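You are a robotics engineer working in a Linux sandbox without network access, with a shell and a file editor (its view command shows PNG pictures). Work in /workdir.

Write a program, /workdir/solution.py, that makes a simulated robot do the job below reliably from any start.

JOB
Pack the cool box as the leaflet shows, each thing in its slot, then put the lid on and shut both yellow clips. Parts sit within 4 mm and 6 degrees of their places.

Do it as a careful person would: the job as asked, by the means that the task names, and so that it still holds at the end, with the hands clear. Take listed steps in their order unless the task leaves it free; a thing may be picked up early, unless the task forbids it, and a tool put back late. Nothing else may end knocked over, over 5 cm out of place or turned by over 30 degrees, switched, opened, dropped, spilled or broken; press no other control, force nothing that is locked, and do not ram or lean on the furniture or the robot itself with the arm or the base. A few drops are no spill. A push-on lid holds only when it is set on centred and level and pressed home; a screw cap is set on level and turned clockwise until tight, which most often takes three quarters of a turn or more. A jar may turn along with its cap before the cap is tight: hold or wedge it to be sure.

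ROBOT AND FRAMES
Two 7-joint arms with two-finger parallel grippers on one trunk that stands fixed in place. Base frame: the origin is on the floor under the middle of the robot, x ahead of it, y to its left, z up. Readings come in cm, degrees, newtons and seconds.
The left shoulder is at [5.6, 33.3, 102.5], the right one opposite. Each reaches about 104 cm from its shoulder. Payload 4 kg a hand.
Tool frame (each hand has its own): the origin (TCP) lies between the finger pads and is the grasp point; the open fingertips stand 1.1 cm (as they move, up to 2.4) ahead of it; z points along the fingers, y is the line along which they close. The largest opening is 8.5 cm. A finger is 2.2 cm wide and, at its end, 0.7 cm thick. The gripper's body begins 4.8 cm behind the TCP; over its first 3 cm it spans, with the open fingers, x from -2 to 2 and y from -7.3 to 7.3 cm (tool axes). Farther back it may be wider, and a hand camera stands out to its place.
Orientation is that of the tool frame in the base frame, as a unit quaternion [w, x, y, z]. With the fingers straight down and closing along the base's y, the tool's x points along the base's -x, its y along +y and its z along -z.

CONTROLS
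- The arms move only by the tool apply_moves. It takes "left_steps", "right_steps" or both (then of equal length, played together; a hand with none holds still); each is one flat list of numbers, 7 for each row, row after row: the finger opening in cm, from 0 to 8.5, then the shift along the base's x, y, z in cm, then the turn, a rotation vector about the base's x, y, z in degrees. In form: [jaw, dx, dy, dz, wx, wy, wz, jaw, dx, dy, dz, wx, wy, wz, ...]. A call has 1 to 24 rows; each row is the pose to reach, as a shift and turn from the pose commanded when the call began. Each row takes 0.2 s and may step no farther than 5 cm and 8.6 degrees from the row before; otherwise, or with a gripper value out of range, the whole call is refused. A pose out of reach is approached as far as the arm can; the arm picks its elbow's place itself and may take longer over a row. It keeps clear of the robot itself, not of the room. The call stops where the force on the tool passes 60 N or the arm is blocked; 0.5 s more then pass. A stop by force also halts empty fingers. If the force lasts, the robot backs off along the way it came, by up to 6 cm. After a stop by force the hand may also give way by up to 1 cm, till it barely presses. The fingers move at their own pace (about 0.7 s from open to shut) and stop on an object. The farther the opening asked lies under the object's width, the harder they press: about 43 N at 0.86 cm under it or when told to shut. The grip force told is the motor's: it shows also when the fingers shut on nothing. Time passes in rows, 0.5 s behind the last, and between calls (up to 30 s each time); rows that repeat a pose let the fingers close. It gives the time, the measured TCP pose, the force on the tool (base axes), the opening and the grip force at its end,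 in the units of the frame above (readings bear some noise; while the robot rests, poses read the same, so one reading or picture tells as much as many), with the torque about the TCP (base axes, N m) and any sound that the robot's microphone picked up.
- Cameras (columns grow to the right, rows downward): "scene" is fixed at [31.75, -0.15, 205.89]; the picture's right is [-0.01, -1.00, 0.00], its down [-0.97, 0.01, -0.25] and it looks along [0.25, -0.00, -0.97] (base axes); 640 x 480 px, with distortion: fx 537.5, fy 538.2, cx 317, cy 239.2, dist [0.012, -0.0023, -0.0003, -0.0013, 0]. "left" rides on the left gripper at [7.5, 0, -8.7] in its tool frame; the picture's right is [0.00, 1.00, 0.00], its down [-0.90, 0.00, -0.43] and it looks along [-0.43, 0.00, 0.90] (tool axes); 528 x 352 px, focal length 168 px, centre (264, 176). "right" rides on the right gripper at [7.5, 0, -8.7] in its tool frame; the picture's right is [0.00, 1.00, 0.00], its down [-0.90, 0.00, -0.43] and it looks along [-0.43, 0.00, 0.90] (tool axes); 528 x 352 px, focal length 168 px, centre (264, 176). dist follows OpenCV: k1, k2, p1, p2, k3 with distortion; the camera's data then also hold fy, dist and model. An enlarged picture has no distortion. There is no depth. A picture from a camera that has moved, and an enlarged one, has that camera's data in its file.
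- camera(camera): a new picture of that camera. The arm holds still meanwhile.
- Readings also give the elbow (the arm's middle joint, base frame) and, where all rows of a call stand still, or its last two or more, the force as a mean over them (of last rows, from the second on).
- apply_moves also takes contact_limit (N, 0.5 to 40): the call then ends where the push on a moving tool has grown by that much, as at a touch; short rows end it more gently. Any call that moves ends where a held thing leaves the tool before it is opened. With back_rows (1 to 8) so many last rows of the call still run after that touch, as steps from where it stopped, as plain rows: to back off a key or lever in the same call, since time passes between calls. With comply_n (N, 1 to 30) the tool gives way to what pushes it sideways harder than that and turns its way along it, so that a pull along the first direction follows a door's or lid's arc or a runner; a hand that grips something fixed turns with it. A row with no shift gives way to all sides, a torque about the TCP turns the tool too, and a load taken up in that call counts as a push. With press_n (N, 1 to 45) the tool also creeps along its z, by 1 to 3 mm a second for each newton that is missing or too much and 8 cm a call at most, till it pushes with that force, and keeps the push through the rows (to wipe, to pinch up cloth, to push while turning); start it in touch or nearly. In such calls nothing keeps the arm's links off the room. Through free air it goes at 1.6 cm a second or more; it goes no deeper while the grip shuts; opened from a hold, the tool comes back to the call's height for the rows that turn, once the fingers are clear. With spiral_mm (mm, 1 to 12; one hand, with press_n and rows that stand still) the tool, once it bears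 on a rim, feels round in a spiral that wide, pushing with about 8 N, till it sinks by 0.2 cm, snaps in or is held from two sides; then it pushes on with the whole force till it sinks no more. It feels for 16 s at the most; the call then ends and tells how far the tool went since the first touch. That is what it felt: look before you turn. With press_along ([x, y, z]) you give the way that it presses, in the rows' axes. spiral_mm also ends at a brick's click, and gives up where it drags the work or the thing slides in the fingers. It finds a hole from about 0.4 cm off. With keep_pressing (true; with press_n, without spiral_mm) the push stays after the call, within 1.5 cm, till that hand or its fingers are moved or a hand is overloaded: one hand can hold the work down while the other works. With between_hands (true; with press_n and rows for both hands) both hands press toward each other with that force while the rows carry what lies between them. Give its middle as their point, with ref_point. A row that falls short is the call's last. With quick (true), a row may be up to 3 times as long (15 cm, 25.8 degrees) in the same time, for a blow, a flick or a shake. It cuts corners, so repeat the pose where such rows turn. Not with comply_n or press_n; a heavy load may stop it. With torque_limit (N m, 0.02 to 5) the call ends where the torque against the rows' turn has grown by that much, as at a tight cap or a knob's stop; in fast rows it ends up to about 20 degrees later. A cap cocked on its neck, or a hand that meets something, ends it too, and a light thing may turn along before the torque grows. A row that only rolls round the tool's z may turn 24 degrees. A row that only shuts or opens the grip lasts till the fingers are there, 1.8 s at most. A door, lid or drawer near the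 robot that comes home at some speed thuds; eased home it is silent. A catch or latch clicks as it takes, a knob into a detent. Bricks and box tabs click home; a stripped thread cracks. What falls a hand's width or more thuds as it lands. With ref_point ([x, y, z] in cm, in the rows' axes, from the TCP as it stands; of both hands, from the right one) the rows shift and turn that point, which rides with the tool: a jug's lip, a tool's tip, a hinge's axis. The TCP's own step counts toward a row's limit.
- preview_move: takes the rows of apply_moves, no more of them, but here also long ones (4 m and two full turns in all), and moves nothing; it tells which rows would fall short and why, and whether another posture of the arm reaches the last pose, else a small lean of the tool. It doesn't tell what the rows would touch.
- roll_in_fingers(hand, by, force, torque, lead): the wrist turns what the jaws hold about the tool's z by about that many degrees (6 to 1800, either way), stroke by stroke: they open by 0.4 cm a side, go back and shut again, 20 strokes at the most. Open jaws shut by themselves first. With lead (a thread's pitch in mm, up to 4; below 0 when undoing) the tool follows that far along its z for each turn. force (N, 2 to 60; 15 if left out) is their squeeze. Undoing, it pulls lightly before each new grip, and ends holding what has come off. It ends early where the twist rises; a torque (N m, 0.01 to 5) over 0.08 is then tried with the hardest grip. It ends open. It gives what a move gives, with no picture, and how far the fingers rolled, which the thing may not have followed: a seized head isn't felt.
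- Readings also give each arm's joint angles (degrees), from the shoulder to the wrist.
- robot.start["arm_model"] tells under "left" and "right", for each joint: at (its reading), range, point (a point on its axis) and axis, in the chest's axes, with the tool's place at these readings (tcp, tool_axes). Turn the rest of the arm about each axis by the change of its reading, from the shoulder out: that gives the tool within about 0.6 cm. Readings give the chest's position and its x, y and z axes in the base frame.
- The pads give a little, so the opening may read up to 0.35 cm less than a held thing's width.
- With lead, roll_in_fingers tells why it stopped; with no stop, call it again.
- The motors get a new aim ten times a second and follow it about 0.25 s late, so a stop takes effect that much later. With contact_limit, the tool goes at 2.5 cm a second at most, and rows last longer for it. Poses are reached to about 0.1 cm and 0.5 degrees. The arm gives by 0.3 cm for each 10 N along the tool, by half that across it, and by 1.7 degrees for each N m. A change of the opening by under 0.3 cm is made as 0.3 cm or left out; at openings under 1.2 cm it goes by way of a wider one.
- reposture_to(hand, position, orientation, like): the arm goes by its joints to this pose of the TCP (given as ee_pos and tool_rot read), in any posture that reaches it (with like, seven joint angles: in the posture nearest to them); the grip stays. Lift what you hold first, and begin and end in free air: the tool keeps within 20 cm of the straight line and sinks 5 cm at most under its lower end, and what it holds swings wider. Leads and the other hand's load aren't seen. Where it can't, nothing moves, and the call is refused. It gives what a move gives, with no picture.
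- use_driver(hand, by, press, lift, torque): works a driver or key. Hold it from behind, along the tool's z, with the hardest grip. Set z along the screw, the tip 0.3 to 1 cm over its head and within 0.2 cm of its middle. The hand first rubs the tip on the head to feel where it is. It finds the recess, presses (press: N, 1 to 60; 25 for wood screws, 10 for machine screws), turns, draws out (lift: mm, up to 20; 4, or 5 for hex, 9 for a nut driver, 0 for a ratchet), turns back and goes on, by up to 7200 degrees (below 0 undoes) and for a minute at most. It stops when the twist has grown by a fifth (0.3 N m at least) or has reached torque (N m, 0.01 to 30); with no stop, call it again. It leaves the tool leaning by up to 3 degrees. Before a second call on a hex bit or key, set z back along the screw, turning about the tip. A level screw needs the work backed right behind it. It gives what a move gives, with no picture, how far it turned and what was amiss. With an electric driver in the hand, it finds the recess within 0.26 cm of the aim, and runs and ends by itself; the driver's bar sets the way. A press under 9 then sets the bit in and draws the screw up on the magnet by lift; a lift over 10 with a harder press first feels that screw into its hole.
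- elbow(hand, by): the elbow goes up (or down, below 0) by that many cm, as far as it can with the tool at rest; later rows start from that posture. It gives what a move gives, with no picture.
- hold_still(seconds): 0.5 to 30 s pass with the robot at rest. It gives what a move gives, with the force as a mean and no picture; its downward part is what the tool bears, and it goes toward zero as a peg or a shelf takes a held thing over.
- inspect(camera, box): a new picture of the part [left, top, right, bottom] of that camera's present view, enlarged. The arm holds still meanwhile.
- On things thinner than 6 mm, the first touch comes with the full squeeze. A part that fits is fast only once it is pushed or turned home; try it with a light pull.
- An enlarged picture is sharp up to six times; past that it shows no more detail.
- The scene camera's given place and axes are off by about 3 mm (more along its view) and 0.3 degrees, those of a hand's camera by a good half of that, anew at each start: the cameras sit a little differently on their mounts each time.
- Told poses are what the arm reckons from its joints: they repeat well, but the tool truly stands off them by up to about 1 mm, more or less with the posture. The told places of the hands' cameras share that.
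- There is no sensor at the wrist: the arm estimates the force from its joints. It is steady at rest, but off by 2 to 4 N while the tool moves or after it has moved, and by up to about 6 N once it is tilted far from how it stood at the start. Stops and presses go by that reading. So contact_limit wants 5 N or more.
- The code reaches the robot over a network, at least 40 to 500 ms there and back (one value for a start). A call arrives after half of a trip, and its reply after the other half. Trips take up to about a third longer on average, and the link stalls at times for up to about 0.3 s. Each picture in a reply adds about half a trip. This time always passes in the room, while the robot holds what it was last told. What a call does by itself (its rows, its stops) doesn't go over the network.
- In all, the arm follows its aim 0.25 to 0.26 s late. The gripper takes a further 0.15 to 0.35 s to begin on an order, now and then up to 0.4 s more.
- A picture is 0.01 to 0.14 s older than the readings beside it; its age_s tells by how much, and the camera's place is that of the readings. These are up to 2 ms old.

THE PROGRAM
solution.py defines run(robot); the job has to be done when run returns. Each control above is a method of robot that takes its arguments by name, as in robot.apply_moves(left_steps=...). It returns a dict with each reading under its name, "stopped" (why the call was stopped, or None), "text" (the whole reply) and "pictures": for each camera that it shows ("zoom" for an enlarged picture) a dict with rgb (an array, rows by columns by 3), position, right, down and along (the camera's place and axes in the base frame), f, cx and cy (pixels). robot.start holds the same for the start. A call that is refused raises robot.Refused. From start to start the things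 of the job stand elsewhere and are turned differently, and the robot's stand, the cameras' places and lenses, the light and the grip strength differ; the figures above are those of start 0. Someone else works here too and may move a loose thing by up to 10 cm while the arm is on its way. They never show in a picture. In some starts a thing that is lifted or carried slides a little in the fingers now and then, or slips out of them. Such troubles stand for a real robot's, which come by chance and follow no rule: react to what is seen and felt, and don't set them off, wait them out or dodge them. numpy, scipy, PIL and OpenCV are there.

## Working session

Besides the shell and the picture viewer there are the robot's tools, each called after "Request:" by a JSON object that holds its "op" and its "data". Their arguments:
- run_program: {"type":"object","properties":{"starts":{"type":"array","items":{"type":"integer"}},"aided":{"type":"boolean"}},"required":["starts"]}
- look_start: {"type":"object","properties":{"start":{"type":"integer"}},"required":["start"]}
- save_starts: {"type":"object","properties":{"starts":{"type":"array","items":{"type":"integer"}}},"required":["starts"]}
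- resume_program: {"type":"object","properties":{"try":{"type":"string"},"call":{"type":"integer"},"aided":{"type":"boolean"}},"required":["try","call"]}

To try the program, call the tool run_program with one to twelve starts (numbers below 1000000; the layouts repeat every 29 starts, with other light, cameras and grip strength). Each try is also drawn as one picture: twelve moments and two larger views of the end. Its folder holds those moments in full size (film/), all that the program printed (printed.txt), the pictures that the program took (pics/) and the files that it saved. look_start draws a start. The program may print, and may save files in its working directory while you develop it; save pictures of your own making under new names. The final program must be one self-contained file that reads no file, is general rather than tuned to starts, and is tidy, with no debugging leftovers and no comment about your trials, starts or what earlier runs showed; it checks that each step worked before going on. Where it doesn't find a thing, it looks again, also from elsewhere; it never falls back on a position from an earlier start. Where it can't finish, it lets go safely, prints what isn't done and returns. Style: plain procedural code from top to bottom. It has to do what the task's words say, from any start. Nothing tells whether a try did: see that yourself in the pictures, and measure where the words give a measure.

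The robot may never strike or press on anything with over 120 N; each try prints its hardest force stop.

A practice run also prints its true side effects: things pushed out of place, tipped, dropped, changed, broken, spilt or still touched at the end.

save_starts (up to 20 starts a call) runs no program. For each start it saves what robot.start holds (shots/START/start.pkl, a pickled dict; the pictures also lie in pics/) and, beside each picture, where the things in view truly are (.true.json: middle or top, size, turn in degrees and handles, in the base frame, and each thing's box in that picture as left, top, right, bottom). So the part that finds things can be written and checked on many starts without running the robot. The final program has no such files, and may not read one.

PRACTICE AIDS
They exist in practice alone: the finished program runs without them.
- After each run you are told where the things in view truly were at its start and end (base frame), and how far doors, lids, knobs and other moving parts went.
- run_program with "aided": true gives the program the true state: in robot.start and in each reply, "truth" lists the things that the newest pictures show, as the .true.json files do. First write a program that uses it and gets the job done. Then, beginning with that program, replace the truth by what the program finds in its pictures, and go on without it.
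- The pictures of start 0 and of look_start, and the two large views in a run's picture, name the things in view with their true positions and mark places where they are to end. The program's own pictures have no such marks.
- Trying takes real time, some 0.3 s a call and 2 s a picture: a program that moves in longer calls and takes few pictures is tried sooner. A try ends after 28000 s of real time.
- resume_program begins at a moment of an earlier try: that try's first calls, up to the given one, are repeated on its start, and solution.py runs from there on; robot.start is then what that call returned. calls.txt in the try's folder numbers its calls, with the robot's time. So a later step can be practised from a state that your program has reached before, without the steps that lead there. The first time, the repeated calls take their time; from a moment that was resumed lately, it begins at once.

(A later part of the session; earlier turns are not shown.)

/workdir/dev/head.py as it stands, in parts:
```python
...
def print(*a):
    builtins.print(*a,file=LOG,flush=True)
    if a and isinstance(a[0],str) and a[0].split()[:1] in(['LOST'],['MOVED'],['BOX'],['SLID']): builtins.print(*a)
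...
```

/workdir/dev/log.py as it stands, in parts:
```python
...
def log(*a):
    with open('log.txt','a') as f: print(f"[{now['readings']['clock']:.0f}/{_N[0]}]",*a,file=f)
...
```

Request:
{"op": "run_program", "data": {"starts": [0,1,2,6,8,12], "aided": true}}

```text
start 0: the program ran to its end; ended at 792 s after 478 calls; force stops 0; side effects: none; picture: runs/020_start0/film.png
truly, at the start (base frame, cm): cool box middle [70.1, -5.1, 81.0], turned -100.0 degrees; ice pack middle [83.6, 20.7, 79.5], turned -106.0 degrees; ice pack middle [67.5, 47.8, 79.5], turned -87.0 degrees; ice pack middle [63.7, 29.0, 79.5], turned -5.0 degrees; tortelloni pack middle [75.3, 28.6, 79.5], turned -92.0 degrees; tortelloni pack middle [78.1, 37.2, 79.5], turned -93.0 degrees; basil pesto jar middle [57.1, 19.6, 78.0], turned -84.0 degrees; tomato pesto jar middle [55.5, 29.6, 78.0], turned -109.0 degrees; basil pesto jar middle [54.2, 41.4, 78.0], turned -63.0 degrees; temperature logger middle [60.5, 42.1, 78.4], turned -165.0 degrees; cool box lid middle [70.0, -41.5, 77.2], turned 0.0 degrees; cool box right clip middle [67.0, -23.0, 84.6], turned to 115.0 degrees (shut 0.0, open 115.0)
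truly, at the end (base frame, cm): cool box middle [70.2, -5.1, 81.0], turned -100.0 degrees; ice pack middle [66.8, -4.4, 81.3], turned -100.0 degrees; ice pack middle [64.8, -15.3, 81.3], turned -100.0 degrees; ice pack middle [68.5, 6.3, 81.3], turned 80.0 degrees; tortelloni pack middle [67.7, 0.9, 81.3], turned 95.0 degrees; tortelloni pack middle [65.9, -9.8, 81.3], turned 95.0 degrees; basil pesto jar middle [79.5, -1.9, 79.8], turned -85.0 degrees; tomato pesto jar middle [78.3, -8.7, 79.8], turned -110.0 degrees; basil pesto jar middle [77.2, -15.7, 79.8], turned -79.0 degrees; temperature logger middle [80.4, 3.7, 80.2], turned 80.0 degrees; cool box lid middle [70.2, -4.7, 90.8], turned 81.0 degrees; cool box right clip middle [67.0, -23.0, 84.6], turned to 115.0 degrees (shut 0.0, open 115.0)
truly, parts that move: cool box right clip turns from 0 (shut) to 115 (open) degrees: 115 at the start, 115 to 115 on the way, 115 at the end; cool box left clip turns from 0 (shut) to 115 (open) degrees: 115 at the start, 115 to 115 on the way, 115 at the end
nudges basil 7 1
nudges pasta 7 1
Trouble: the lid is not seen seated
Trouble: the cool box is not to be seen
Trouble: the cool box is not to be seen
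Trouble: the cool box is not to be seen
Trouble: the cool box is not to be seen
Not done: put the lid on, shut the right clip, make room, shut the left clip

start 1: the program ran to its end; ended at 691 s after 453 calls; force stops 0; side effects: none; picture: runs/020_start1/film.png
truly, at the start (base frame, cm): cool box middle [66.6, -3.9, 81.0], turned -99.0 degrees; ice pack middle [74.5, 20.1, 79.5], turned -98.0 degrees; ice pack middle [77.7, 48.3, 79.5], turned -77.0 degrees; ice pack middle [63.2, 24.9, 79.5], turned -3.0 degrees; tortelloni pack middle [78.1, 28.2, 79.5], turned -84.0 degrees; tortelloni pack middle [75.4, 38.5, 79.5], turned -89.0 degrees; basil pesto jar middle [54.9, 19.3, 78.0], turned -105.0 degrees; tomato pesto jar middle [53.2, 30.3, 78.0], turned -98.0 degrees; basil pesto jar middle [55.2, 40.5, 78.0], turned -100.0 degrees; temperature logger middle [62.4, 45.8, 78.4], turned -179.0 degrees; cool box lid middle [67.5, -40.0, 77.2], turned -5.0 degrees; cool box right clip middle [63.8, -21.8, 84.6], turned to 115.0 degrees (shut 0.0, open 115.0); cool box left clip middle [69.4, 14.0, 84.6], turned to 115.0 degrees (shut 0.0, open 115.0)
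truly, at the end (base frame, cm): cool box middle [66.6, -3.9, 81.0], turned -99.0 degrees; ice pack middle [63.0, -3.2, 81.3], turned -99.0 degrees; ice pack middle [61.5, -14.1, 81.3], turned -99.0 degrees; ice pack middle [65.0, 7.4, 81.3], turned 81.0 degrees; tortelloni pack middle [64.1, 2.0, 81.3], turned 113.0 degrees; tortelloni pack middle [62.5, -8.7, 81.3], turned 113.0 degrees; basil pesto jar middle [75.9, -0.5, 79.8], turned -104.0 degrees; tomato pesto jar middle [74.9, -7.5, 79.8], turned -82.0 degrees; basil pesto jar middle [73.8, -14.3, 79.8], turned -114.0 degrees; temperature logger middle [76.9, 5.2, 80.2], turned -99.0 degrees; cool box lid middle [66.7, -3.3, 90.8], turned 81.0 degrees; cool box right clip middle [63.8, -21.8, 84.6], turned to 115.0 degrees (shut 0.0, open 115.0)
truly, parts that move: cool box right clip turns from 0 (shut) to 115 (open) degrees: 115 at the start, 115 to 115 on the way, 115 at the end; cool box left clip turns from 0 (shut) to 115 (open) degrees: 115 at the start, 115 to 115 on the way, 115 at the end
Trouble: the lid is not seen seated
Trouble: the cool box is not to be seen
Trouble: the cool box is not to be seen
Trouble: the cool box is not to be seen
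Trouble: the cool box is not to be seen
Not done: put the lid on, shut the right clip, make room, shut the left clip

start 2: the program ran to its end; ended at 761 s after 526 calls; force stops 0; side effects: none; picture: runs/020_start2/film.png
truly, at the start (base frame, cm): cool box middle [65.0, -1.2, 81.0], turned -86.0 degrees; ice pack middle [80.0, 22.9, 79.5], turned -93.0 degrees; ice pack middle [72.1, 47.7, 79.5], turned -92.0 degrees; ice pack middle [61.9, 29.8, 79.5], turned 0.0 degrees; tortelloni pack middle [81.5, 29.3, 79.5], turned -87.0 degrees; tortelloni pack middle [75.4, 38.0, 79.5], turned -85.0 degrees; basil pesto jar middle [52.8, 21.8, 78.0], turned -92.0 degrees; tomato pesto jar middle [54.4, 29.0, 78.0], turned -82.0 degrees; basil pesto jar middle [54.6, 37.7, 78.0], turned -96.0 degrees; temperature logger middle [60.5, 43.1, 78.4], turned 166.0 degrees; cool box lid middle [67.4, -34.2, 77.2], turned -4.0 degrees; cool box right clip middle [66.2, -19.3, 84.6], turned to 115.0 degrees (shut 0.0, open 115.0); cool box left clip middle [63.9, 16.9, 84.6], turned to 115.0 degrees (shut 0.0, open 115.0)
truly, at the end (base frame, cm): cool box middle [65.0, -1.2, 81.0], turned -86.0 degrees; ice pack middle [60.9, 9.4, 81.3], turned -86.0 degrees; ice pack middle [62.2, -12.2, 81.3], turned -86.0 degrees; ice pack middle [61.6, -1.5, 81.3], turned 94.0 degrees; tortelloni pack middle [62.0, -7.0, 81.3], turned 108.0 degrees; tortelloni pack middle [61.2, 4.0, 81.3], turned 108.0 degrees; basil pesto jar middle [73.4, 4.1, 79.8], turned -65.0 degrees; tomato pesto jar middle [73.8, -2.8, 79.8], turned -38.0 degrees; basil pesto jar middle [74.4, -9.8, 79.8], turned -97.0 degrees; temperature logger middle [73.0, 9.8, 80.2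], turned 94.0 degrees; cool box lid middle [65.0, -0.7, 90.8], turned 94.0 degrees
truly, parts that move: cool box right clip turns from 0 (shut) to 115 (open) degrees: 115 at the start, 115 to 115 on the way, 115 at the end; cool box left clip turns from 0 (shut) to 115 (open) degrees: 115 at the start, 115 to 115 on the way, 115 at the end
nudges logger 7 1
Trouble: the lid is not seen seated
Trouble: the cool box is not to be seen
Trouble: the cool box is not to be seen
Trouble: the cool box is not to be seen
Trouble: the cool box is not to be seen
Not done: put the lid on, shut the right clip, make room, shut the left clip

start 6: the program ran to its end; ended at 1361 s after 797 calls; force stops 0; side effects: none; picture: runs/020_start6/film.png
truly, at the start (base frame, cm): cool box middle [68.8, -3.0, 81.0], turned -72.0 degrees; ice pack middle [74.6, 20.9, 79.5], turned -95.0 degrees; ice pack middle [79.9, 45.2, 79.5], turned -88.0 degrees; ice pack middle [62.2, 28.3, 79.5], turned 5.0 degrees; tortelloni pack middle [74.3, 28.7, 79.5], turned -93.0 degrees; tortelloni pack middle [76.4, 37.6, 79.5], turned -83.0 degrees; basil pesto jar middle [53.3, 21.6, 78.0], turned -92.0 degrees; tomato pesto jar middle [54.8, 30.4, 78.0], turned -94.0 degrees; basil pesto jar middle [55.1, 41.8, 78.0], turned -73.0 degrees; temperature logger middle [64.7, 45.2, 78.4], turned -160.0 degrees; cool box lid middle [72.1, -43.5, 77.2], turned -10.0 degrees; cool box left clip middle [63.2, 14.2, 84.6], turned to 115.0 degrees (shut 0.0, open 115.0); cool box right clip middle [74.5, -20.3, 84.6], turned to 115.0 degrees (shut 0.0, open 115.0)
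truly, at the end (base frame, cm): cool box middle [68.8, -3.0, 81.0], turned -72.0 degrees; ice pack middle [69.0, -14.4, 81.3], turned -72.0 degrees; ice pack middle [65.6, -4.0, 81.3], turned -72.0 degrees; ice pack middle [62.1, 6.2, 81.3], turned 109.0 degrees; tortelloni pack middle [64.0, 1.0, 81.3], turned 131.0 degrees; tortelloni pack middle [67.4, -9.3, 81.3], turned 131.0 degrees; basil pesto jar middle [75.7, 4.2, 79.8], turned -47.0 degrees; tomato pesto jar middle [77.8, -2.3, 79.8], turned -67.0 degrees; basil pesto jar middle [80.0, -9.0, 79.8], turned -60.0 degrees; temperature logger middle [73.7, 9.6, 80.2], turned -72.0 degrees; cool box lid middle [68.9, -3.1, 90.4], turned 108.0 degrees
truly, parts that move: cool box left clip turns from 0 (shut) to 115 (open) degrees: 115 at the start, -0 to 115 on the way, -0 at the end; cool box right clip turns from 0 (shut) to 115 (open) degrees: 115 at the start, 0 to 115 on the way, -0 at the end
Trouble: the tortelloni pack does not go into its slot
While setting down: the tortelloni pack slipped out of the fingers
The cool box is packed and shut.

start 8: the program ran to its end; ended at 816 s after 490 calls; force stops 0; side effects: none; picture: runs/020_start8/film.png
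truly, at the start (base frame, cm): cool box middle [67.0, -4.7, 81.0], turned -101.0 degrees; ice pack middle [75.2, 20.6, 79.5], turned -105.0 degrees; ice pack middle [77.1, 48.8, 79.5], turned -122.0 degrees; ice pack middle [63.1, 25.1, 79.5], turned -2.0 degrees; tortelloni pack middle [74.5, 28.6, 79.5], turned -92.0 degrees; tortelloni pack middle [86.7, 37.2, 79.5], turned -80.0 degrees; basil pesto jar middle [54.5, 21.3, 78.0], turned -92.0 degrees; tomato pesto jar middle [56.9, 29.5, 78.0], turned -106.0 degrees; basil pesto jar middle [57.4, 41.7, 78.0], turned -92.0 degrees; temperature logger middle [75.3, 38.3, 78.4], turned -158.0 degrees; cool box lid middle [69.5, -39.3, 77.2], turned 3.0 degrees; cool box right clip middle [63.5, -22.5, 84.6], turned to 115.0 degrees (shut 0.0, open 115.0); cool box left clip middle [70.4, 13.1, 84.6], turned to 115.0 degrees (shut 0.0, open 115.0)
truly, at the end (base frame, cm): cool box middle [67.0, -4.6, 81.0], turned -101.0 degrees; ice pack middle [63.4, -4.0, 81.3], turned -101.0 degrees; ice pack middle [61.4, -14.7, 81.3], turned -101.0 degrees; ice pack middle [65.7, 6.7, 81.3], turned 79.0 degrees; tortelloni pack middle [62.6, -9.3, 81.3], turned 86.0 degrees; tortelloni pack middle [64.6, 1.3, 81.3], turned 86.0 degrees; basil pesto jar middle [76.3, -1.5, 79.8], turned -80.0 degrees; tomato pesto jar middle [75.1, -8.5, 79.8], turned -106.0 degrees; basil pesto jar middle [73.8, -15.3, 79.8], turned -107.0 degrees; temperature logger middle [77.4, 4.1, 80.2], turned -101.0 degrees; cool box lid middle [67.1, -4.6, 90.4], turned 79.0 degrees; cool box right clip middle [64.0, -19.8, 88.3], turned to -0.0 degrees (shut 0.0, open 115.0)
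truly, parts that move: cool box right clip turns from 0 (shut) to 115 (open) degrees: 115 at the start, -0 to 115 on the way, -0 at the end; cool box left clip turns from 0 (shut) to 115 (open) degrees: 115 at the start, -0 to 115 on the way, -0 at the end
nudges pasta 7 1
nudges pasta 7 1
The cool box is packed and shut.

start 12: the program ran to its end; ended at 1789 s after 1457 calls; force stops 0; side effects: none; picture: runs/020_start12/film.png
truly, at the start (base frame, cm): cool box middle [71.1, -1.3, 81.0], turned -92.0 degrees; ice pack middle [75.6, 20.8, 79.5], turned -91.0 degrees; ice pack middle [75.8, 45.3, 79.5], turned -86.0 degrees; ice pack middle [62.2, 29.2, 79.5], turned 0.0 degrees; tortelloni pack middle [76.7, 28.3, 79.5], turned -91.0 degrees; tortelloni pack middle [74.2, 37.9, 79.5], turned -86.0 degrees; basil pesto jar middle [54.6, 20.6, 78.0], turned -82.0 degrees; tomato pesto jar middle [54.1, 29.6, 78.0], turned -72.0 degrees; basil pesto jar middle [54.6, 40.7, 78.0], turned -85.0 degrees; temperature logger middle [64.4, 45.0, 78.4], turned 179.0 degrees; cool box lid middle [70.7, -41.9, 77.2], turned 15.0 degrees; cool box right clip middle [70.5, -19.4, 84.6], turned to 115.0 degrees (shut 0.0, open 115.0); cool box left clip middle [71.7, 16.8, 84.6], turned to 115.0 degrees (shut 0.0, open 115.0)
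truly, at the end (base frame, cm): cool box middle [71.2, -1.3, 81.0], turned -92.0 degrees; ice pack middle [67.3, -12.2, 81.3], turned -92.0 degrees; ice pack middle [67.7, -1.2, 81.3], turned 89.0 degrees; tortelloni pack middle [67.7, -6.8, 81.3], turned 110.0 degrees; tortelloni pack middle [68.1, 4.1, 81.3], turned 110.0 degrees; basil pesto jar middle [80.2, 3.3, 79.8], turned -81.0 degrees; tomato pesto jar middle [79.9, -3.8, 79.8], turned -66.0 degrees; basil pesto jar middle [79.6, -10.7, 79.8], turned -94.0 degrees; temperature logger middle [80.1, 8.9, 80.2], turned -92.0 degrees; cool box lid middle [71.3, -1.2, 90.4], turned 88.0 degrees
truly, parts that move: cool box right clip turns from 0 (shut) to 115 (open) degrees: 115 at the start, -0 to 115 on the way, -0 at the end; cool box left clip turns from 0 (shut) to 115 (open) degrees: 115 at the start, -0 to 115 on the way, -0 at the end
nudges basil 19 1
nudges basil 7 1
nudges pasta 19 1
Trouble: the tortelloni pack does not go into its slot
Trouble: the tortelloni pack does not go into its slot
Trouble: the tortelloni pack does not go into its slot
nudges pasta 19 1
The cool box is packed and shut.
```

```bash
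cd /workdir/runs; for k in 0 1 2 6 8 12; do echo == $k; grep -E " cal |hover lid|around lid|grip lid|held lid|lid down|lidon|clip|survey lid" 020_start$k/log.txt | cut -c1-190; grep -B3 "hover lid" 020_start$k/log.txt | grep follow; done
```

```text
== 0
[17/2]   cal box 1.00 err [-0.8 -1.1  0. ] yaw -0.2 tilt 0.0/0 [0.   0.   2.15] [0.01 0.03 0.  ]
[675/87]   cal box 1.00 err [-0.5  0.7  0. ] yaw 0.3 tilt 0.0/0 [0.   0.   1.95] [0.01 0.02 0.  ]
[680/88]   survey lid 1.00 err [-1.8  0.9  0. ] yaw -0.3 tilt 0.0/0 0.99
[696/90]   hover lid 0.73 err [-1.8  1.1  0. ] yaw -0.3 tilt 0.0/0
[707/91]   around lid 0.67 err [-3.6  2.8  0. ] yaw -0.3 tilt 0.0/0
[710/92]   grip lid 0.99 err [-3.6  0.2  0.2] yaw -0.6 tilt 0.3/0 1.81 43.3 [ 3.7  0.  -3.7  0.   0.   0.2] [-1.6  0.4  0.6  0.  -0.   0. ]
[726/93]   held lid 0.99 err [-4.5 -0.1  0.9] yaw 0.3 tilt 0.3/0 [-0.3 -0.   0.2  0.  -0.3 -0. ] 1.81
[733/93] lid down 91.08712434524823 [-2.0, -0.1, -4.8] [0.61, -0.34, 0.11]
[739/93] lid down 90.86954647291358 [-1.9, 1.0, -5.3] [0.59, -0.52, -0.02]
[754/94]   lidon lid 1.00 err [ 0.5  0.5 -2.6] yaw -0.3 tilt 1.7/2 [ 4.8  1.3  1.4  0.  -1.7  0.4]
[686/89]   follow box 1.00 err [ 1.1 -0.2  0. ] yaw 0.3 tilt 0.0/0
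== 1
[20/2]   cal box 1.00 err [-0.3  0.1  0. ] yaw -0.0 tilt 0.0/0 [ 0.    0.   -0.06] [0.   0.01 0.  ]
[596/85]   cal box 1.00 err [-0.1  3.6  0. ] yaw 0.4 tilt 0.0/0 [0.   0.   1.83] [-0.02  0.01  0.  ]
[601/86]   survey lid 1.00 err [0.6 3.4 0. ] yaw 0.3 tilt 0.0/0 1.0
[615/88]   hover lid 0.73 err [-0.1  3.6  0. ] yaw 0.3 tilt 0.0/0
[624/89]   around lid 0.68 err [-2.1  5.3  0. ] yaw 0.2 tilt 0.0/0
[626/90]   grip lid 1.00 err [-3.   3.   0.3] yaw 0.4 tilt 0.0/0 1.78 40.3 [ 3.3 -0.  -3.7 -0.  -0.2  0.1] [-2.3  2.1 -0.1  0.   0.   0. ]
[641/91]   held lid 0.99 err [-2.   1.5  0.5] yaw -0.4 tilt 0.5/1 [1.7 0.  0.2 0.  0.  0. ] 1.78
[646/91] lid down 90.8539785875749 [0.2, -1.8, -0.8] [-0.02, -0.12, 0.02]
[660/92]   lidon lid 1.00 err [ 3.2  0.6 -2.5] yaw 0.6 tilt 1.7/2 [ 6.5 -1.8  1.5 -0.1 -1.7  0.2]
[607/87]   follow box 1.00 err [-2.4  2.8  0. ] yaw 0.4 tilt 0.0/0
== 2
[20/2]   cal box 1.00 err [1.7 0.1 0. ] yaw -0.3 tilt 0.0/0 [ 0.    0.   -0.39] [ 0.01 -0.    0.  ]
[667/94]   cal box 1.00 err [-2.7  1.   0. ] yaw -0.2 tilt 0.0/0 [0.   0.   0.53] [ 0.03 -0.01  0.  ]
[671/95]   survey lid 1.00 err [-3.4  1.2  0. ] yaw -0.3 tilt 0.0/0 0.98
[687/97]   hover lid 0.73 err [-3.5  2.1  0. ] yaw -0.3 tilt 0.0/0
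[697/98]   around lid 0.69 err [-5.3  3.4  0. ] yaw -0.2 tilt 0.0/0
[699/99]   grip lid 1.00 err [-5.2  0.  -0.2] yaw -0.3 tilt 0.2/0 1.79 40.9 [ 3.8  0.  -2.9  0.   0.2  0.1] [-1.9  0.2  1.3  0.  -0.1  0. ]
[711/100]   held lid 1.00 err [-4.8  0.7 -0.2] yaw -0.4 tilt 0.3/0 [ 1.8  0.  -0.4 -0.  -0.1  0. ] 1.79
[715/100] lid down 90.78999779416877 [-1.6, -3.3, 0.8] [-0.02, -0.11, -0.25]
[729/101]   lidon lid 0.94 err [ 1.3  3.  -1.9] yaw -0.1 tilt 1.6/2 [ 7.   1.5  2.1  0.2 -1.5  0.5]
[677/96]   follow box 1.00 err [-1.2 -0.7  0. ] yaw -0.6 tilt 0.0/0
== 6
[24/3]   cal box 1.00 err [ 2.3 -1.1  0. ] yaw 0.3 tilt 0.0/0 [0.   0.   3.06] [-0.02 -0.01  0.  ]
[1176/131]   cal box 1.00 err [ 1.9 -2.4  0. ] yaw 0.3 tilt 0.0/0 [0.   0.   2.88] [-0.   -0.01  0.  ]
[1181/132]   survey lid 1.00 err [ 0.3 -1.4  0. ] yaw 0.7 tilt 0.0/0 1.0
[1200/134]   hover lid 0.73 err [ 0.2 -3.4  0. ] yaw 0.8 tilt 0.0/0
[1213/135]   around lid 0.68 err [-1.1 -4.5  0. ] yaw 0.6 tilt 0.0/0
[1216/136]   grip lid 0.99 err [-0.6 -2.1  0.1] yaw 0.1 tilt 0.1/0 1.79 24.9 [ 3.2  0.  -2.9  0.   0.1 -0.3] [-1.9 -2.1 -0.4  0.   0.   0. ]
[1236/137]   held lid 1.00 err [-0.7 -2.5  0.3] yaw 0.1 tilt 0.2/0 [-0.3  0.   0.2 -0.  -0.2  0. ] 1.79
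[1244/137] lid down 90.8940936256547 [1.8, -0.7, -0.1] [-0.25, 0.25, 0.24]
[1259/138]   lidon lid 0.95 err [-1.  -1.3 -2.5] yaw -0.3 tilt 1.4/2 [ 0.5 -0.1  1.5 -0.  -1.4  0.3]
[1261/139]   lidon lid 0.96 err [-1.  -1.3 -2.6] yaw -0.3 tilt 1.4/2 [ 0.1 -0.   1.4 -0.  -1.4 -0. ]
[1293/139] clip right True [  0.08 -16.43  89.53] [2.3, -4.2, 2.3]
[1303/141]   lidon lid 0.96 err [-0.7 -1.4 -2.4] yaw -0.3 tilt 1.5/2 [ 0.3 -0.2  1.6 -0.  -1.5  0. ]
[1303/141] DONE shut the right clip
[1311/142]   lidon lid 0.98 err [-1.1 -1.5 -2.8] yaw -0.3 tilt 1.4/2 [-0.4 -0.1  1.2  0.1 -1.4 -0. ]
[1343/142] clip left True [-0.07 15.65 89.61] [-4.6, -0.4, -0.6]
[1354/144]   lidon lid 0.82 err [-1.3 -1.2 -3. ] yaw 0.2 tilt 0.1/0 [-5.5 -0.  -3.   0.1  0.1 -0.4]
[1354/144] DONE shut the left clip
[1188/133]   follow box 1.00 err [1.5 2.6 0. ] yaw 0.4 tilt 0.0/0
== 8
[20/2]   cal box 1.00 err [-0.4  1.6  0. ] yaw 0.1 tilt 0.0/0 [0.   0.   0.56] [0.   0.01 0.  ]
[652/88]   cal box 1.00 err [ 0.6 -0.2  0. ] yaw -0.1 tilt 0.0/0 [0.   0.   3.13] [-0.01 -0.01  0.  ]
[658/89]   survey lid 0.90 err [-1.8 -0.6  0. ] yaw 0.0 tilt 0.0/0 1.0
[672/91]   hover lid 0.70 err [-1.5  1.3  0. ] yaw -0.0 tilt 0.0/0
[681/92]   around lid 0.68 err [-3.1  3.   0. ] yaw 0.0 tilt 0.0/0
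[683/93]   grip lid 0.99 err [-3.2 -1.5  0.5] yaw 0.1 tilt 0.4/0 1.79 41.0 [ 4.3  0.  -4.2 -0.  -0.2  0.1] [-1.7 -1.  -0.3  0.   0.1  0. ]
[701/94]   held lid 0.99 err [-4.1 -1.5  0.2] yaw 0.0 tilt 0.1/0 [-0.1  0.  -0.   0.  -0.1  0. ] 1.79
[707/94] lid down 90.77793339580401 [0.2, 0.9, -3.3] [-0.09, 0.22, -0.09]
[722/95]   lidon lid 0.99 err [-0.8 -1.3 -3.2] yaw -0.2 tilt 0.0/0 [-0.4 -0.4 -3.2  0.  -0.  -0. ]
[723/96]   lidon lid 0.99 err [-0.8 -1.2 -3.2] yaw -0.2 tilt 0.0/0 [ 0.1  0.1 -3.2  0.  -0.   0. ]
[754/96] clip right True [  0.01 -15.86  89.68] [-2.0, -4.8, 1.3]
[764/98]   lidon lid 0.93 err [-1.  -1.1 -3.5] yaw -0.2 tilt 0.0/0 [ 1.1 -1.7 -3.5  0.   0.  -0. ]
[764/98] DONE shut the right clip
[772/99]   lidon lid 0.92 err [ 0.4 -0.4 -3.2] yaw 0.2 tilt 0.1/0 [ 1.5  0.8 -3.2  0.   0.1  0.3]
[802/99] clip left True [ 0.03 15.89 89.64] [-1.8, 1.1, -0.6]
[812/101]   lidon lid 0.83 err [ 0.2 -0.2 -3. ] yaw 0.1 tilt 0.0/0 [-0.3  0.1 -3.  -0.   0.  -0. ]
[812/101] DONE shut the left clip
[663/90]   follow box 1.00 err [-0.1 -0.6  0. ] yaw -0.2 tilt 0.0/0
== 12
[16/2]   cal box 1.00 err [ 1.3 -1.1  0. ] yaw 0.6 tilt 0.0/0 [0.   0.   1.04] [-0.03 -0.02  0.  ]
[1631/221]   cal box 1.00 err [-0.  -2.6  0. ] yaw 0.2 tilt 0.0/0 [0.   0.   1.27] [-0.02 -0.02  0.  ]
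[1635/222]   survey lid 1.00 err [-2.1 -2.1  0. ] yaw -0.2 tilt 0.0/0 1.0
[1649/224]   hover lid 0.71 err [-2.6 -3.6  0. ] yaw -0.1 tilt 0.0/0
[1659/225]   around lid 0.68 err [-4.2 -5.2  0. ] yaw -0.1 tilt 0.0/0
[1662/226]   grip lid 1.00 err [-4.2 -0.4  0.4] yaw -0.4 tilt 0.2/0 1.8 38.6 [ 3.7  0.  -4.2  0.  -0.1 -0. ] [-1.2 -1.2 -0.   0.   0.1  0. ]
[1679/227]   held lid 0.96 err [-4.  -0.8  0.4] yaw 0.1 tilt 0.0/0 [-1.3 -0.   0.3  0.   0.2  0. ] 1.8
[1686/227] lid down 90.9072982778701 [-0.2, -2.1, -2.0] [-0.18, -0.03, -0.06]
[1699/228]   lidon lid 0.95 err [-2.9 -0.4 -3.4] yaw 0.0 tilt 0.1/0 [ 0.4  1.  -3.4 -0.1  0.1 -0.2]
[1700/229]   lidon lid 0.95 err [-2.7 -0.2 -3.1] yaw 0.0 tilt 0.1/0 [ 0.2  0.2 -3.1 -0.1  0.1  0. ]
[1728/229] clip right True [  0.05 -15.81  89.67] [-2.1, -0.3, 5.6]
[1738/231]   lidon lid 0.86 err [-3.  -0.6 -3.3] yaw 0.0 tilt 0.1/0 [-0.2 -0.3 -3.3 -0.1  0.1 -0. ]
[1738/231] DONE shut the right clip
[1745/232]   lidon lid 0.87 err [-1.6 -1.1 -2.9] yaw 0.4 tilt 0.3/0 [ 1.4 -0.5 -2.9 -0.2  0.3  0.3]
[1775/232] clip left True [ 0.05 16.07 89.57] [-0.7, 6.0, -1.2]
[1785/234]   lidon lid 0.80 err [-1.6 -1.1 -2.8] yaw 0.4 tilt 0.3/0 [-0.  -0.  -2.8 -0.3  0.2  0. ]
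[1785/234] DONE shut the left clip
[1641/223]   follow box 1.00 err [ 2.4 -2.3  0. ] yaw 0.2 tilt 0.0/0
```

```bash
cd /workdir/runs; cat > ../dev/tab.py <<'E'
import sys,re,glob
import numpy as np
np.set_printoptions(precision=1,suppress=True,linewidth=200,sign=' ')
def nums(s): return [float(x) for x in re.findall(r'-?\d+\.?\d*',s)]
rows={}
for f in sorted(glob.glob(f'/workdir/runs/{sys.argv[1]}_start*/log.txt')):
    cur=None
    for l in open(f):
        w=l.split()
        if w[1]=='grip' and 'err' not in l: cur={'k':w[2],'run':f.split('/')[-2][9:],'held':[],'down':[],'box':[]}; rows.setdefault(w[2],[]).append(cur)
        if cur is None: continue
        e=nums(l.split('err')[1]) if 'err' in l else None
        if w[1] in('hover','around','seated') and e and w[2]==cur['k']: cur[w[1]]=(float(w[3]),e)
        if w[1]=='grip' and e and w[2]==cur['k']: cur['grip']=(float(w[3]),e)
        if w[1]=='held' and e and w[2]==cur['k']: cur['held'].append((float(w[3]),e))
        if w[1]=='follow' and e: cur['box'].append((float(w[3]),e))
        if w[1]=='down': cur['down'].append(nums(l.split('down')[1]))
for k in sys.argv[2].split(','):
    for c in rows[k]:
        if not c['held']: continue
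        A=np.array; b=c['box'][0]; h=c['held'][min(1,len(c['held'])-1)]; g=c['grip'][1]
        print(k[:3],c['run'].rjust(3),f"ar{c['around'][0]:.1f}",A(c['around'][1][:2]),f"gr{c['grip'][0]:.1f} w{g[6]:.2f} F{g[7]:.0f}",A(g[8:14])[[0,2,4,5]],'sl',*[A(x[1][6:12])[[0,2,4]] for x in c['held'][:2]],f"t{h[1][5]:.0f} bx{b[0]:.1f} net",A(h[1][:3])-A(b[1][:3]),'n',len(c['down']),'seat',*( [f"{c['seated'][0]:.1f}",A(c['seated'][1][6:9])] if 'seated' in c else []))
E
python ../dev/tab.py 020 basil,tomato,logger,ice,pasta
```

```text
bas   0 ar0.8 [-0.2 -3.2] gr0.8 w5.13 F42 [ 0.3  0.2 -0.   0. ] sl [-0.4 -0.2  0.1] [-0.6  0.4  0.2] t0 bx1.0 net [-0.1 -1.4 -0.1] n 1 seat 0.9 [-0.   0.1  1.9]
bas   0 ar0.7 [-0.8 -2.8] gr0.9 w5.08 F43 [ 0.5 -1.3  0.  -0. ] sl [-0.2  0.8 -0.1] [-0.1  0.3 -0.2] t1 bx1.0 net [ 0.  -1.8  0.6] n 2 seat 0.9 [-0.7 -1.5  2.5]
bas   1 ar0.8 [ 0.3 -0.7] gr0.7 w5.11 F40 [ 0.8 -1.5  0.2  0. ] sl [-1.1  1.2 -0. ] [-0.6  0.9 -0.2] t0 bx1.0 net [-0.2 -0.8  0. ] n 1 seat 0.9 [-0.1  1.1  0.7]
bas   1 ar0.7 [ 0.6 -0.9] gr0.9 w5.08 F39 [-0.4 -1.9  0.1  0. ] sl [-0.4  0.5  0. ] [-0.2  0.9 -0.2] t0 bx1.0 net [ 1.4 -0.5  0.2] n 1 seat 0.8 [ 0.2 -0.6  1.7]
bas  12 ar0.8 [ 0.2  0.7] gr0.8 w5.12 F39 [ 0.8 -0.9 -0.1 -0. ] sl [ 0.4 -0.2  0.1] [-0.6  1.3  0.2] t1 bx1.0 net [-1.8  1.8  1.1] n 9 seat 0.9 [-2.1  0.3  2.2]
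bas  12 ar0.7 [ 2.1 -0.5] gr0.9 w5.08 F39 [ 0.3 -1.7  0.1  0. ] sl [-0.6  0.5 -0.1] [-0.6  0.4 -0.2] t1 bx1.0 net [-0.1  0.3  0.9] n 2 seat 0.9 [-0.2  1.2  1.2]
bas   2 ar0.8 [ 2.2  0.1] gr0.8 w5.15 F41 [-0.1  0.6 -0.2  0. ] sl [-0.4  0.1 -0. ] [-1.   1.1  0.1] t0 bx1.0 net [-0.2  2.  -0. ] n 1 seat 1.0 [-0.6  0.9  5.2]
bas   2 ar0.8 [ 3.1  0.4] gr0.9 w5.12 F41 [-0.3  0.5 -0.1  0. ] sl [ 0.6 -0.9 -0. ] [ 1.  -1.1 -0.3] t0 bx1.0 net [-1.1  1.4  0.5] n 1 seat 1.0 [ 0.3 -0.7  3.2]
bas   6 ar0.9 [ 1.9  0.5] gr0.8 w5.15 F25 [ 0.1  0.2 -0.1 -0. ] sl [-1.   0.9 -0.1] [-0.8  1.   0.3] t0 bx1.0 net [-0.9  0.9  0.9] n 1 seat 0.9 [-0.6  0.5  4.1]
bas   6 ar0.8 [ 2.  -0.7] gr0.9 w5.12 F25 [-0.1 -0.2 -0.   0. ] sl [-0.4  0.2  0. ] [-0.4 -0.  -0. ] t0 bx1.0 net [-0.3  0.9  1.1] n 1 seat 1.0 [ 0.1  0.   3.4]
bas   8 ar0.9 [-0.1  1.2] gr1.0 w5.16 F41 [ 0.9  0.5 -0.3  0. ] sl [-1.5  2.5 -0.2] [-0.7  1.1  0.1] t0 bx1.0 net [ 0.   0.7 -0.6] n 1 seat 0.9 [-0.9  1.   6.1]
bas   8 ar0.8 [ 1.   1.1] gr0.9 w5.12 F41 [-0.  -0.3 -0.1  0. ] sl [ 0.5 -1.2 -0.1] [ 0.4 -1.7 -0.2] t2 bx1.0 net [ 1.5 -0.4  1.4] n 1 seat 0.8 [-1.7  0.1  4.6]
tom   0 ar0.8 [ 0.1 -2.8] gr0.9 w5.13 F42 [ 0.6 -2.4  0.1 -0. ] sl [-0.8  0.5 -0.1] [-0.5  0.4 -0.1] t0 bx1.0 net [ 0.5 -2.8  0.7] n 1 seat 1.0 [-0.6  0.5  1.2]
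tom   1 ar0.7 [-0.4 -0.5] gr0.9 w5.08 F39 [ 0.8 -2.2  0.4  0. ] sl [-0.5  0.8 -0.1] [-0.4  0.9 -0.1] t0 bx1.0 net [-0.8 -0.9  0. ] n 1 seat 0.8 [ 1.5 -0.6 -1. ]
tom  12 ar0.9 [ 0.8  0.4] gr0.9 w5.16 F38 [ 0.9 -3.   0.3 -0. ] sl [-0.7  0.4 -0.1] [-0.1  0.7 -0.1] t1 bx1.0 net [-0.3  0.9  1.6] n 1 seat 0.9 [ 0.9 -0.2  1.8]
tom   2 ar0.8 [ 3.   0.5] gr0.9 w5.15 F41 [ 0.4 -1.3  0.4 -0. ] sl [-0.6  0.8 -0.2] [-0.5  0.7 -0.2] t0 bx1.0 net [ 0.3  1.2  0.2] n 1 seat 1.0 [-0.3  0.3  1.5]
tom   6 ar0.8 [ 2.4 -0.5] gr0.9 w5.15 F25 [ 0.1 -1.   0.2  0. ] sl [-0.8  0.7 -0.1] [-0.6  0.1 -0.1] t0 bx1.0 net [ 0.   1.6  1. ] n 1 seat 1.0 [-0.   0.2  2.5]
tom   8 ar0.8 [ 0.8  0.9] gr0.9 w5.08 F42 [ 0.8 -1.9 -0.   0. ] sl [-0.2  1.2 -0.1] [-0.6  1.  -0.2] t0 bx1.0 net [ 0.   0.1  0.3] n 1 seat 0.8 [-0.  -0.4  3. ]
log   0 ar0.8 [-0.   0.4] gr0.6 w1.59 F43 [-0.7 -0.9  0.   0.1] sl [-1.  -0.5 -0. ] [-0.5  3.3  0. ] t1 bx0.9 net [ 2.7 -1.1 -0.6] n 1 seat 0.7 [ 0.  -1.2  0.9]
log   1 ar0.8 [ 0.3 -0.4] gr0.4 w1.61 F40 [-0.2 -4.8 -0.   0. ] sl [ 0.2  1.8 -0. ] [ 0.2  4.5 -0. ] t0 bx1.0 net [ 0.1 -1.   0.1] n 1 seat 0.7 [ 2.1  0.4  2. ]
log  12 ar0.8 [ 1.1 -0.3] gr0.4 w1.60 F39 [ 0.5 -4.5  0.1 -0.2] sl [-1.5  1.6 -0.1] [-1.6  2.7 -0.2] t1 bx1.0 net [-0.1  0.7  0.6] n 1 seat 0.4 [-1.6  0.1  0.3]
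log   2 ar0.8 [ 1.7  0.4] gr0.8 w1.61 F41 [-0.3 -0.4  0.3 -0.1] sl [-0.5 -4.5  0.8] [-0.9 -3.4  0.9] t1 bx1.0 net [-1.3 -1.4 -1.2] n 2 seat 0.5 [-0.8 -0.8 -0. ]
log   6 ar0.8 [ 2.6 -0.7] gr0.6 w1.60 F25 [-0.1 -2.2 -0.1 -0.1] sl [-1.4  0.3 -0. ] [-1.2  2.7  0. ] t0 bx1.0 net [ 0.8 -0.5  0.4] n 1 seat 0.6 [-7.3  0.9 -2.8]
log   8 ar0.8 [ 1.7  0.9] gr0.4 w1.60 F41 [-0.3 -0.  -0.   0.2] sl [-0.8  0.7 -0.1] [-0.7  0.6 -0.1] t0 bx1.0 net [ 1.6 -0.9  0. ] n 1 seat 0.7 [ 0.3  0.3  0.5]
ice   0 ar1.0 [-1.8 -2.9] gr0.9 w2.19 F43 [ 0.8 -1.2 -0.4  0.6] sl [ 0.7 -1.   0.3] [-0.3  0.3 -0.3] t0 bx1.0 net [-1.9 -2.6  0.1] n 1 seat 0.8 [-1.4  0.1  1.8]
ice   0 ar1.0 [-1.5 -3.4] gr0.8 w2.19 F43 [ 0.9 -1.4 -0.9 -0.1] sl [ 2.9 -2.5 -0.4] [-1.4 -0.   0.6] t0 bx1.0 net [-0.6 -1.2  0.3] n 1 seat 0.9 [-0.3  0.7  1. ]
ice   0 ar1.0 [ 0.2 -2.3] gr0.8 w2.19 F42 [ 0.4 -0.2  0.6 -0. ] sl [ 1.2 -1.7 -0.1] [-0.8 -0.   0.3] t0 bx1.0 net [ 0.3 -2.2  0.2] n 1 seat 0.5 [ 0.9  0.1 -3.3]
ice   1 ar0.9 [-0.1 -0.5] gr0.8 w2.20 F39 [ 0.4 -1.  -0.9 -0.1] sl [ 0.8 -1.3 -0.3] [-0.4  0.2 -0.1] t1 bx1.0 net [-0.7 -1.5 -0.3] n 1 seat 0.8 [-0.7  0.8  0.9]
ice   1 ar0.9 [-0.9 -0.7] gr0.7 w2.20 F39 [-0.2 -0.4 -0.6  0. ] sl [ 1.4 -3.3 -0.9] [ 1.4 -1.9 -0.7] t1 bx1.0 net [ 1.2 -1.  -3.2] n 1 seat 1.0 [ 1.6  0.6 -5.5]
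ice   1 ar1.0 [-0.9 -0.2] gr0.8 w2.20 F40 [-0.1  0.1 -0.5 -0.1] sl [-0.6  0.1  0.5] [ 0.9  0.1 -0.4] t0 bx1.0 net [-1.4  0.  -0. ] n 1 seat 0.6 [ 2.2  0.4 -0.9]
ice  12 ar1.0 [-0.5 -0. ] gr0.9 w2.20 F39 [-0.2  0.5 -0.5  0. ] sl [ 1.6 -3.5 -0.9] [ 1.4 -1.9 -0.8] t1 bx1.0 net [ 1.3  0.9 -3.8] n 1 seat 0.8 [-2.3  0.8  1.8]
ice  12 ar1.0 [-0.5 -0.3] gr0.8 w2.20 F39 [ 0.3 -1.2 -1.1 -0.1] sl [ 0.1 -2.1 -1.5] [-0.5 -0.  -0.2] t0 bx1.0 net [-0.1  0.8  0.2] n 1 seat 0.9 [-1.1  0.8 -1.1]
ice  12 ar0.9 [-0.4 -0.4] gr0.8 w2.20 F38 [ 0.1 -0.2 -0.9 -0.2] sl [ 0.5  0.1 -0.6] [ 0.2  0.1  0.5] t0 bx1.0 net [-0.5  0.2 -0.2] n 1 seat 0.7 [ 2.2 -0.1 -0.7]
ice   2 ar0.9 [ 1.1  0. ] gr0.9 w2.21 F41 [ 0.1 -0.3 -0.8  0.3] sl [ -0.4 -10.8  -1. ] [  0.6 -10.7  -1.9] t1 bx1.0 net [-1.   0.4  1. ] n 1 seat 0.8 [ 0.4  0.8 -1.8]
ice   2 ar1.0 [ 1.7  0.9] gr0.8 w2.21 F41 [-0.3  0.5 -0.2 -0.4] sl [ 2.1 -1.2 -0.5] [ 1.  -1.4  0.2] t1 bx1.0 net [-1.6  1.  -0.1] n 1 seat 0.7 [-0.2 -0.5  0.4]
ice   2 ar1.0 [ 1.2  0. ] gr0.8 w2.21 F41 [-0.  -0.2 -0.7  0.3] sl [ 1.6 -7.  -1.2] [-0.2 -3.3 -0.1] t0 bx1.0 net [-1.2  0.9  0.9] n 1 seat 0.8 [ 1.2 -0.6 -1.7]
ice   6 ar1.0 [ 1.6  0.1] gr0.9 w2.21 F25 [-0.5  0.1  0.4 -0.1] sl [ 1.8 -1.7 -0.8] [ 0.  -0.7 -0.6] t0 bx1.0 net [-1.9  0.2  1.1] n 1 seat 0.8 [ 1.6  0.6 -1.9]
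ice   6 ar1.0 [ 1.2 -0.3] gr0.9 w2.21 F25 [ 0.1 -0.9 -0.5  0.5] sl [ 1.9 -0.8 -1.2] [ 1.3 -1.8 -0.5] t0 bx1.0 net [-2.5 -0.3  0.7] n 1 seat 0.8 [ 0.3  1.   0.3]
ice   6 ar0.9 [ 1.1 -0.1] gr0.8 w2.21 F25 [ 0.3 -0.8 -0.4 -0. ] sl [ 0.6 -2.  -0.2] [-1.5  1.3  0.8] t0 bx1.0 net [-0.7 -0.6  0.3] n 1 seat 0.7 [-0.2  0.7 -1.3]
ice   8 ar1.0 [-0.3  1. ] gr0.9 w2.20 F41 [-0.6  1.3  0.1  0.1] sl [ 2.9 -3.9 -0.5] [ 1.5 -3.  -1.9] t1 bx1.0 net [ 1.3 -0.1 -3.4] n 1 seat 0.8 [-1.5  0.9  1.1]
ice   8 ar1.0 [-0.1  1.4] gr0.9 w2.20 F41 [-0.8  1.1  1.1 -0.1] sl [ 0.7 -2.6 -0.1] [ 1.7 -3.1 -0.7] t0 bx1.0 net [ 1.7 -0.9 -3.1] n 1 seat 0.9 [-0.9 -0.5 -2.1]
ice   8 ar1.0 [ 0.4  1.3] gr0.9 w2.20 F41 [-0.6  1.2  1.  -0.3] sl [-0.  -1.2  0.6] [-0.2  0.   0.4] t1 bx1.0 net [ 0.2 -0.6 -0.4] n 1 seat 0.9 [ 1.3 -0.5 -2.2]
pas   0 ar0.6 [-3.1 -3.9] gr0.7 w5.21 F12 [ 3.2 -5.4 -0.7  0. ] sl [ 1.5 -1.8 -0.4] [ 1.3 -0.9  0.2] t89 bx1.0 net [-2.4 -1.1  0.8] n 1 seat 0.9 [ 3.   0.1 -4.3]
pas   0 ar0.5 [-3.3 -2.1] gr0.7 w5.21 F13 [ 3.2 -4.3 -0.5  0.1] sl [ 1.   0.4  1.2] [ 0.9 -0.3  1.5] t90 bx1.0 net [-2.6 -0.8  0.4] n 2 seat 0.9 [ 2.3 -0.1 -3.3]
pas   1 ar0.6 [-2.3 -1.3] gr0.8 w5.14 F15 [ 0.9 -1.1  0.6  0.3] sl [ 1.3 -2.3  0.2] [ 1.3 -0.7 -0.9] t90 bx1.0 net [-3.  -1.2  0.8] n 1 seat 0.9 [ 4.5  1.3  2.1]
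pas   1 ar0.5 [-2.3 -1.6] gr0.8 w5.14 F16 [ 0.1 -1.6  1.3  0.1] sl [ 1.2 -2.   0.3] [ 1.5 -1.1 -1.5] t90 bx1.0 net [-1.6 -1.   0.3] n 1 seat 1.0 [ 3.3 -0.7 -2.4]
pas  12 ar0.6 [-0.6 -0.9] gr0.9 w5.20 F12 [ 2.9 -4.4 -1.   0. ] sl [ 0.5 -0.2  0.7] [ 0.8 -0.2  1.1] t90 bx1.0 net [-2.7  1.4  0.7] n 9 seat 1.0 [ 0.5  0.2  1.5]
pas  12 ar0.6 [-1.5 -0.9] gr0.8 w5.24 F12 [ 4.2 -6.6  1.  -0.5] sl [-0.6  1.4 -0.7] [ 0.6  0.4 -1.4] t90 bx1.0 net [-3.4  0.8  0.8] n 26 seat 0.0 [ 0. -0.  0.]
pas  12 ar0.6 [-1.1 -1.1] gr0.8 w5.20 F12 [ 4.2 -6.1  0.1 -0.3] sl [-1.1  2.   0.1] [ 0.8  0.7 -1. ] t90 bx1.0 net [-4.4  0.5  0.9] n 26 seat 0.0 [ 0.   0.2  0.1]
pas  12 ar0.6 [-0.8 -0.8] gr0.9 w5.24 F12 [ 3.1 -5.  -0.8 -0.4] sl [ 1.8 -1.  -0. ] [ 3.  -2.4 -0.8] t90 bx1.0 net [-4.   0.5  1.6] n 26 seat 0.0 [ 0.  0.  0.]
pas  12 ar0.6 [-0.9 -0.5] gr0.9 w5.20 F12 [ 3.7 -5.9  0.9 -0.3] sl [-1.1  1.7 -0.5] [-0.3  2.   0. ] t89 bx1.0 net [-4.   1.   1.1] n 9 seat 1.0 [ 3.  -0.9 -3.1]
pas   2 ar0.7 [ 1.3  0.2] gr0.8 w5.15 F15 [ 2.8 -3.4 -0.6  0.3] sl [-0.3 -1.1 -0.1] [-0.1 -0.1 -0.7] t90 bx1.0 net [-1.3  1.   0.5] n 1 seat 1.0 [ 0.3  0.   0.6]
pas   2 ar0.6 [-0.2 -0.6] gr0.9 w5.20 F14 [ 3.  -5.7  0.7 -0.6] sl [ 0.6  0.8 -0.9] [ 1.6  0.  -1. ] t91 bx1.0 net [-3.8  0.   1. ] n 8 seat 1.0 [-0.1 -0.5 -0.2]
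pas   6 ar0.6 [ 0.2 -0.6] gr0.8 w5.25 F11 [ 2.9 -4.5 -0.4 -0.4] sl [ 0.7 -1.7  0.5] [ 1.1 -1.3 -0. ] t90 bx1.0 net [-2.4  0.5  0.8] n 8 seat 1.0 [ 0.6  0.1  0.3]
pas   6 ar0.7 [ 0.5 -0.1] gr0.9 w5.25 F9 [ 2.9 -4.3 -0.6  0.1] sl [ 1.6 -0.6  0.4] [ 2.1 -1.   0.9] t90 bx1.0 net [-2.9  0.7  0.8] n 26 seat 0.0 [ 0. -0.  0.]
pas   6 ar0.7 [ 0.3 -0.3] gr0.9 w5.25 F10 [ 2.8 -4.2 -0.7 -0. ] sl [ 0.3  0.1  0.6] [ 1.7 -0.5  1.1] t90 bx1.0 net [-3.4  1.  -0.1] n 1 seat 1.0 [ 3.1 -0.8 -3. ]
pas   8 ar0.7 [-1.3  1.6] gr0.9 w5.16 F15 [ 2.3 -2.9 -0.8  0.4] sl [ 1.3 -2.   0.3] [ 1.8 -2.1 -0.1] t90 bx1.0 net [-2.1 -0.4  0.1] n 2 seat 1.0 [ 0.4  0.7  0.1]
pas   8 ar0.7 [-1.7  1. ] gr0.9 w5.16 F17 [ 2.4 -3.4 -0.1 -0. ] sl [ 1.7 -2.5 -0.6] [ 1.9 -1.1 -1.6] t90 bx1.0 net [-1.1  0.9  0.4] n 2 seat 1.0 [ 0.  -1.  -1.2]
```

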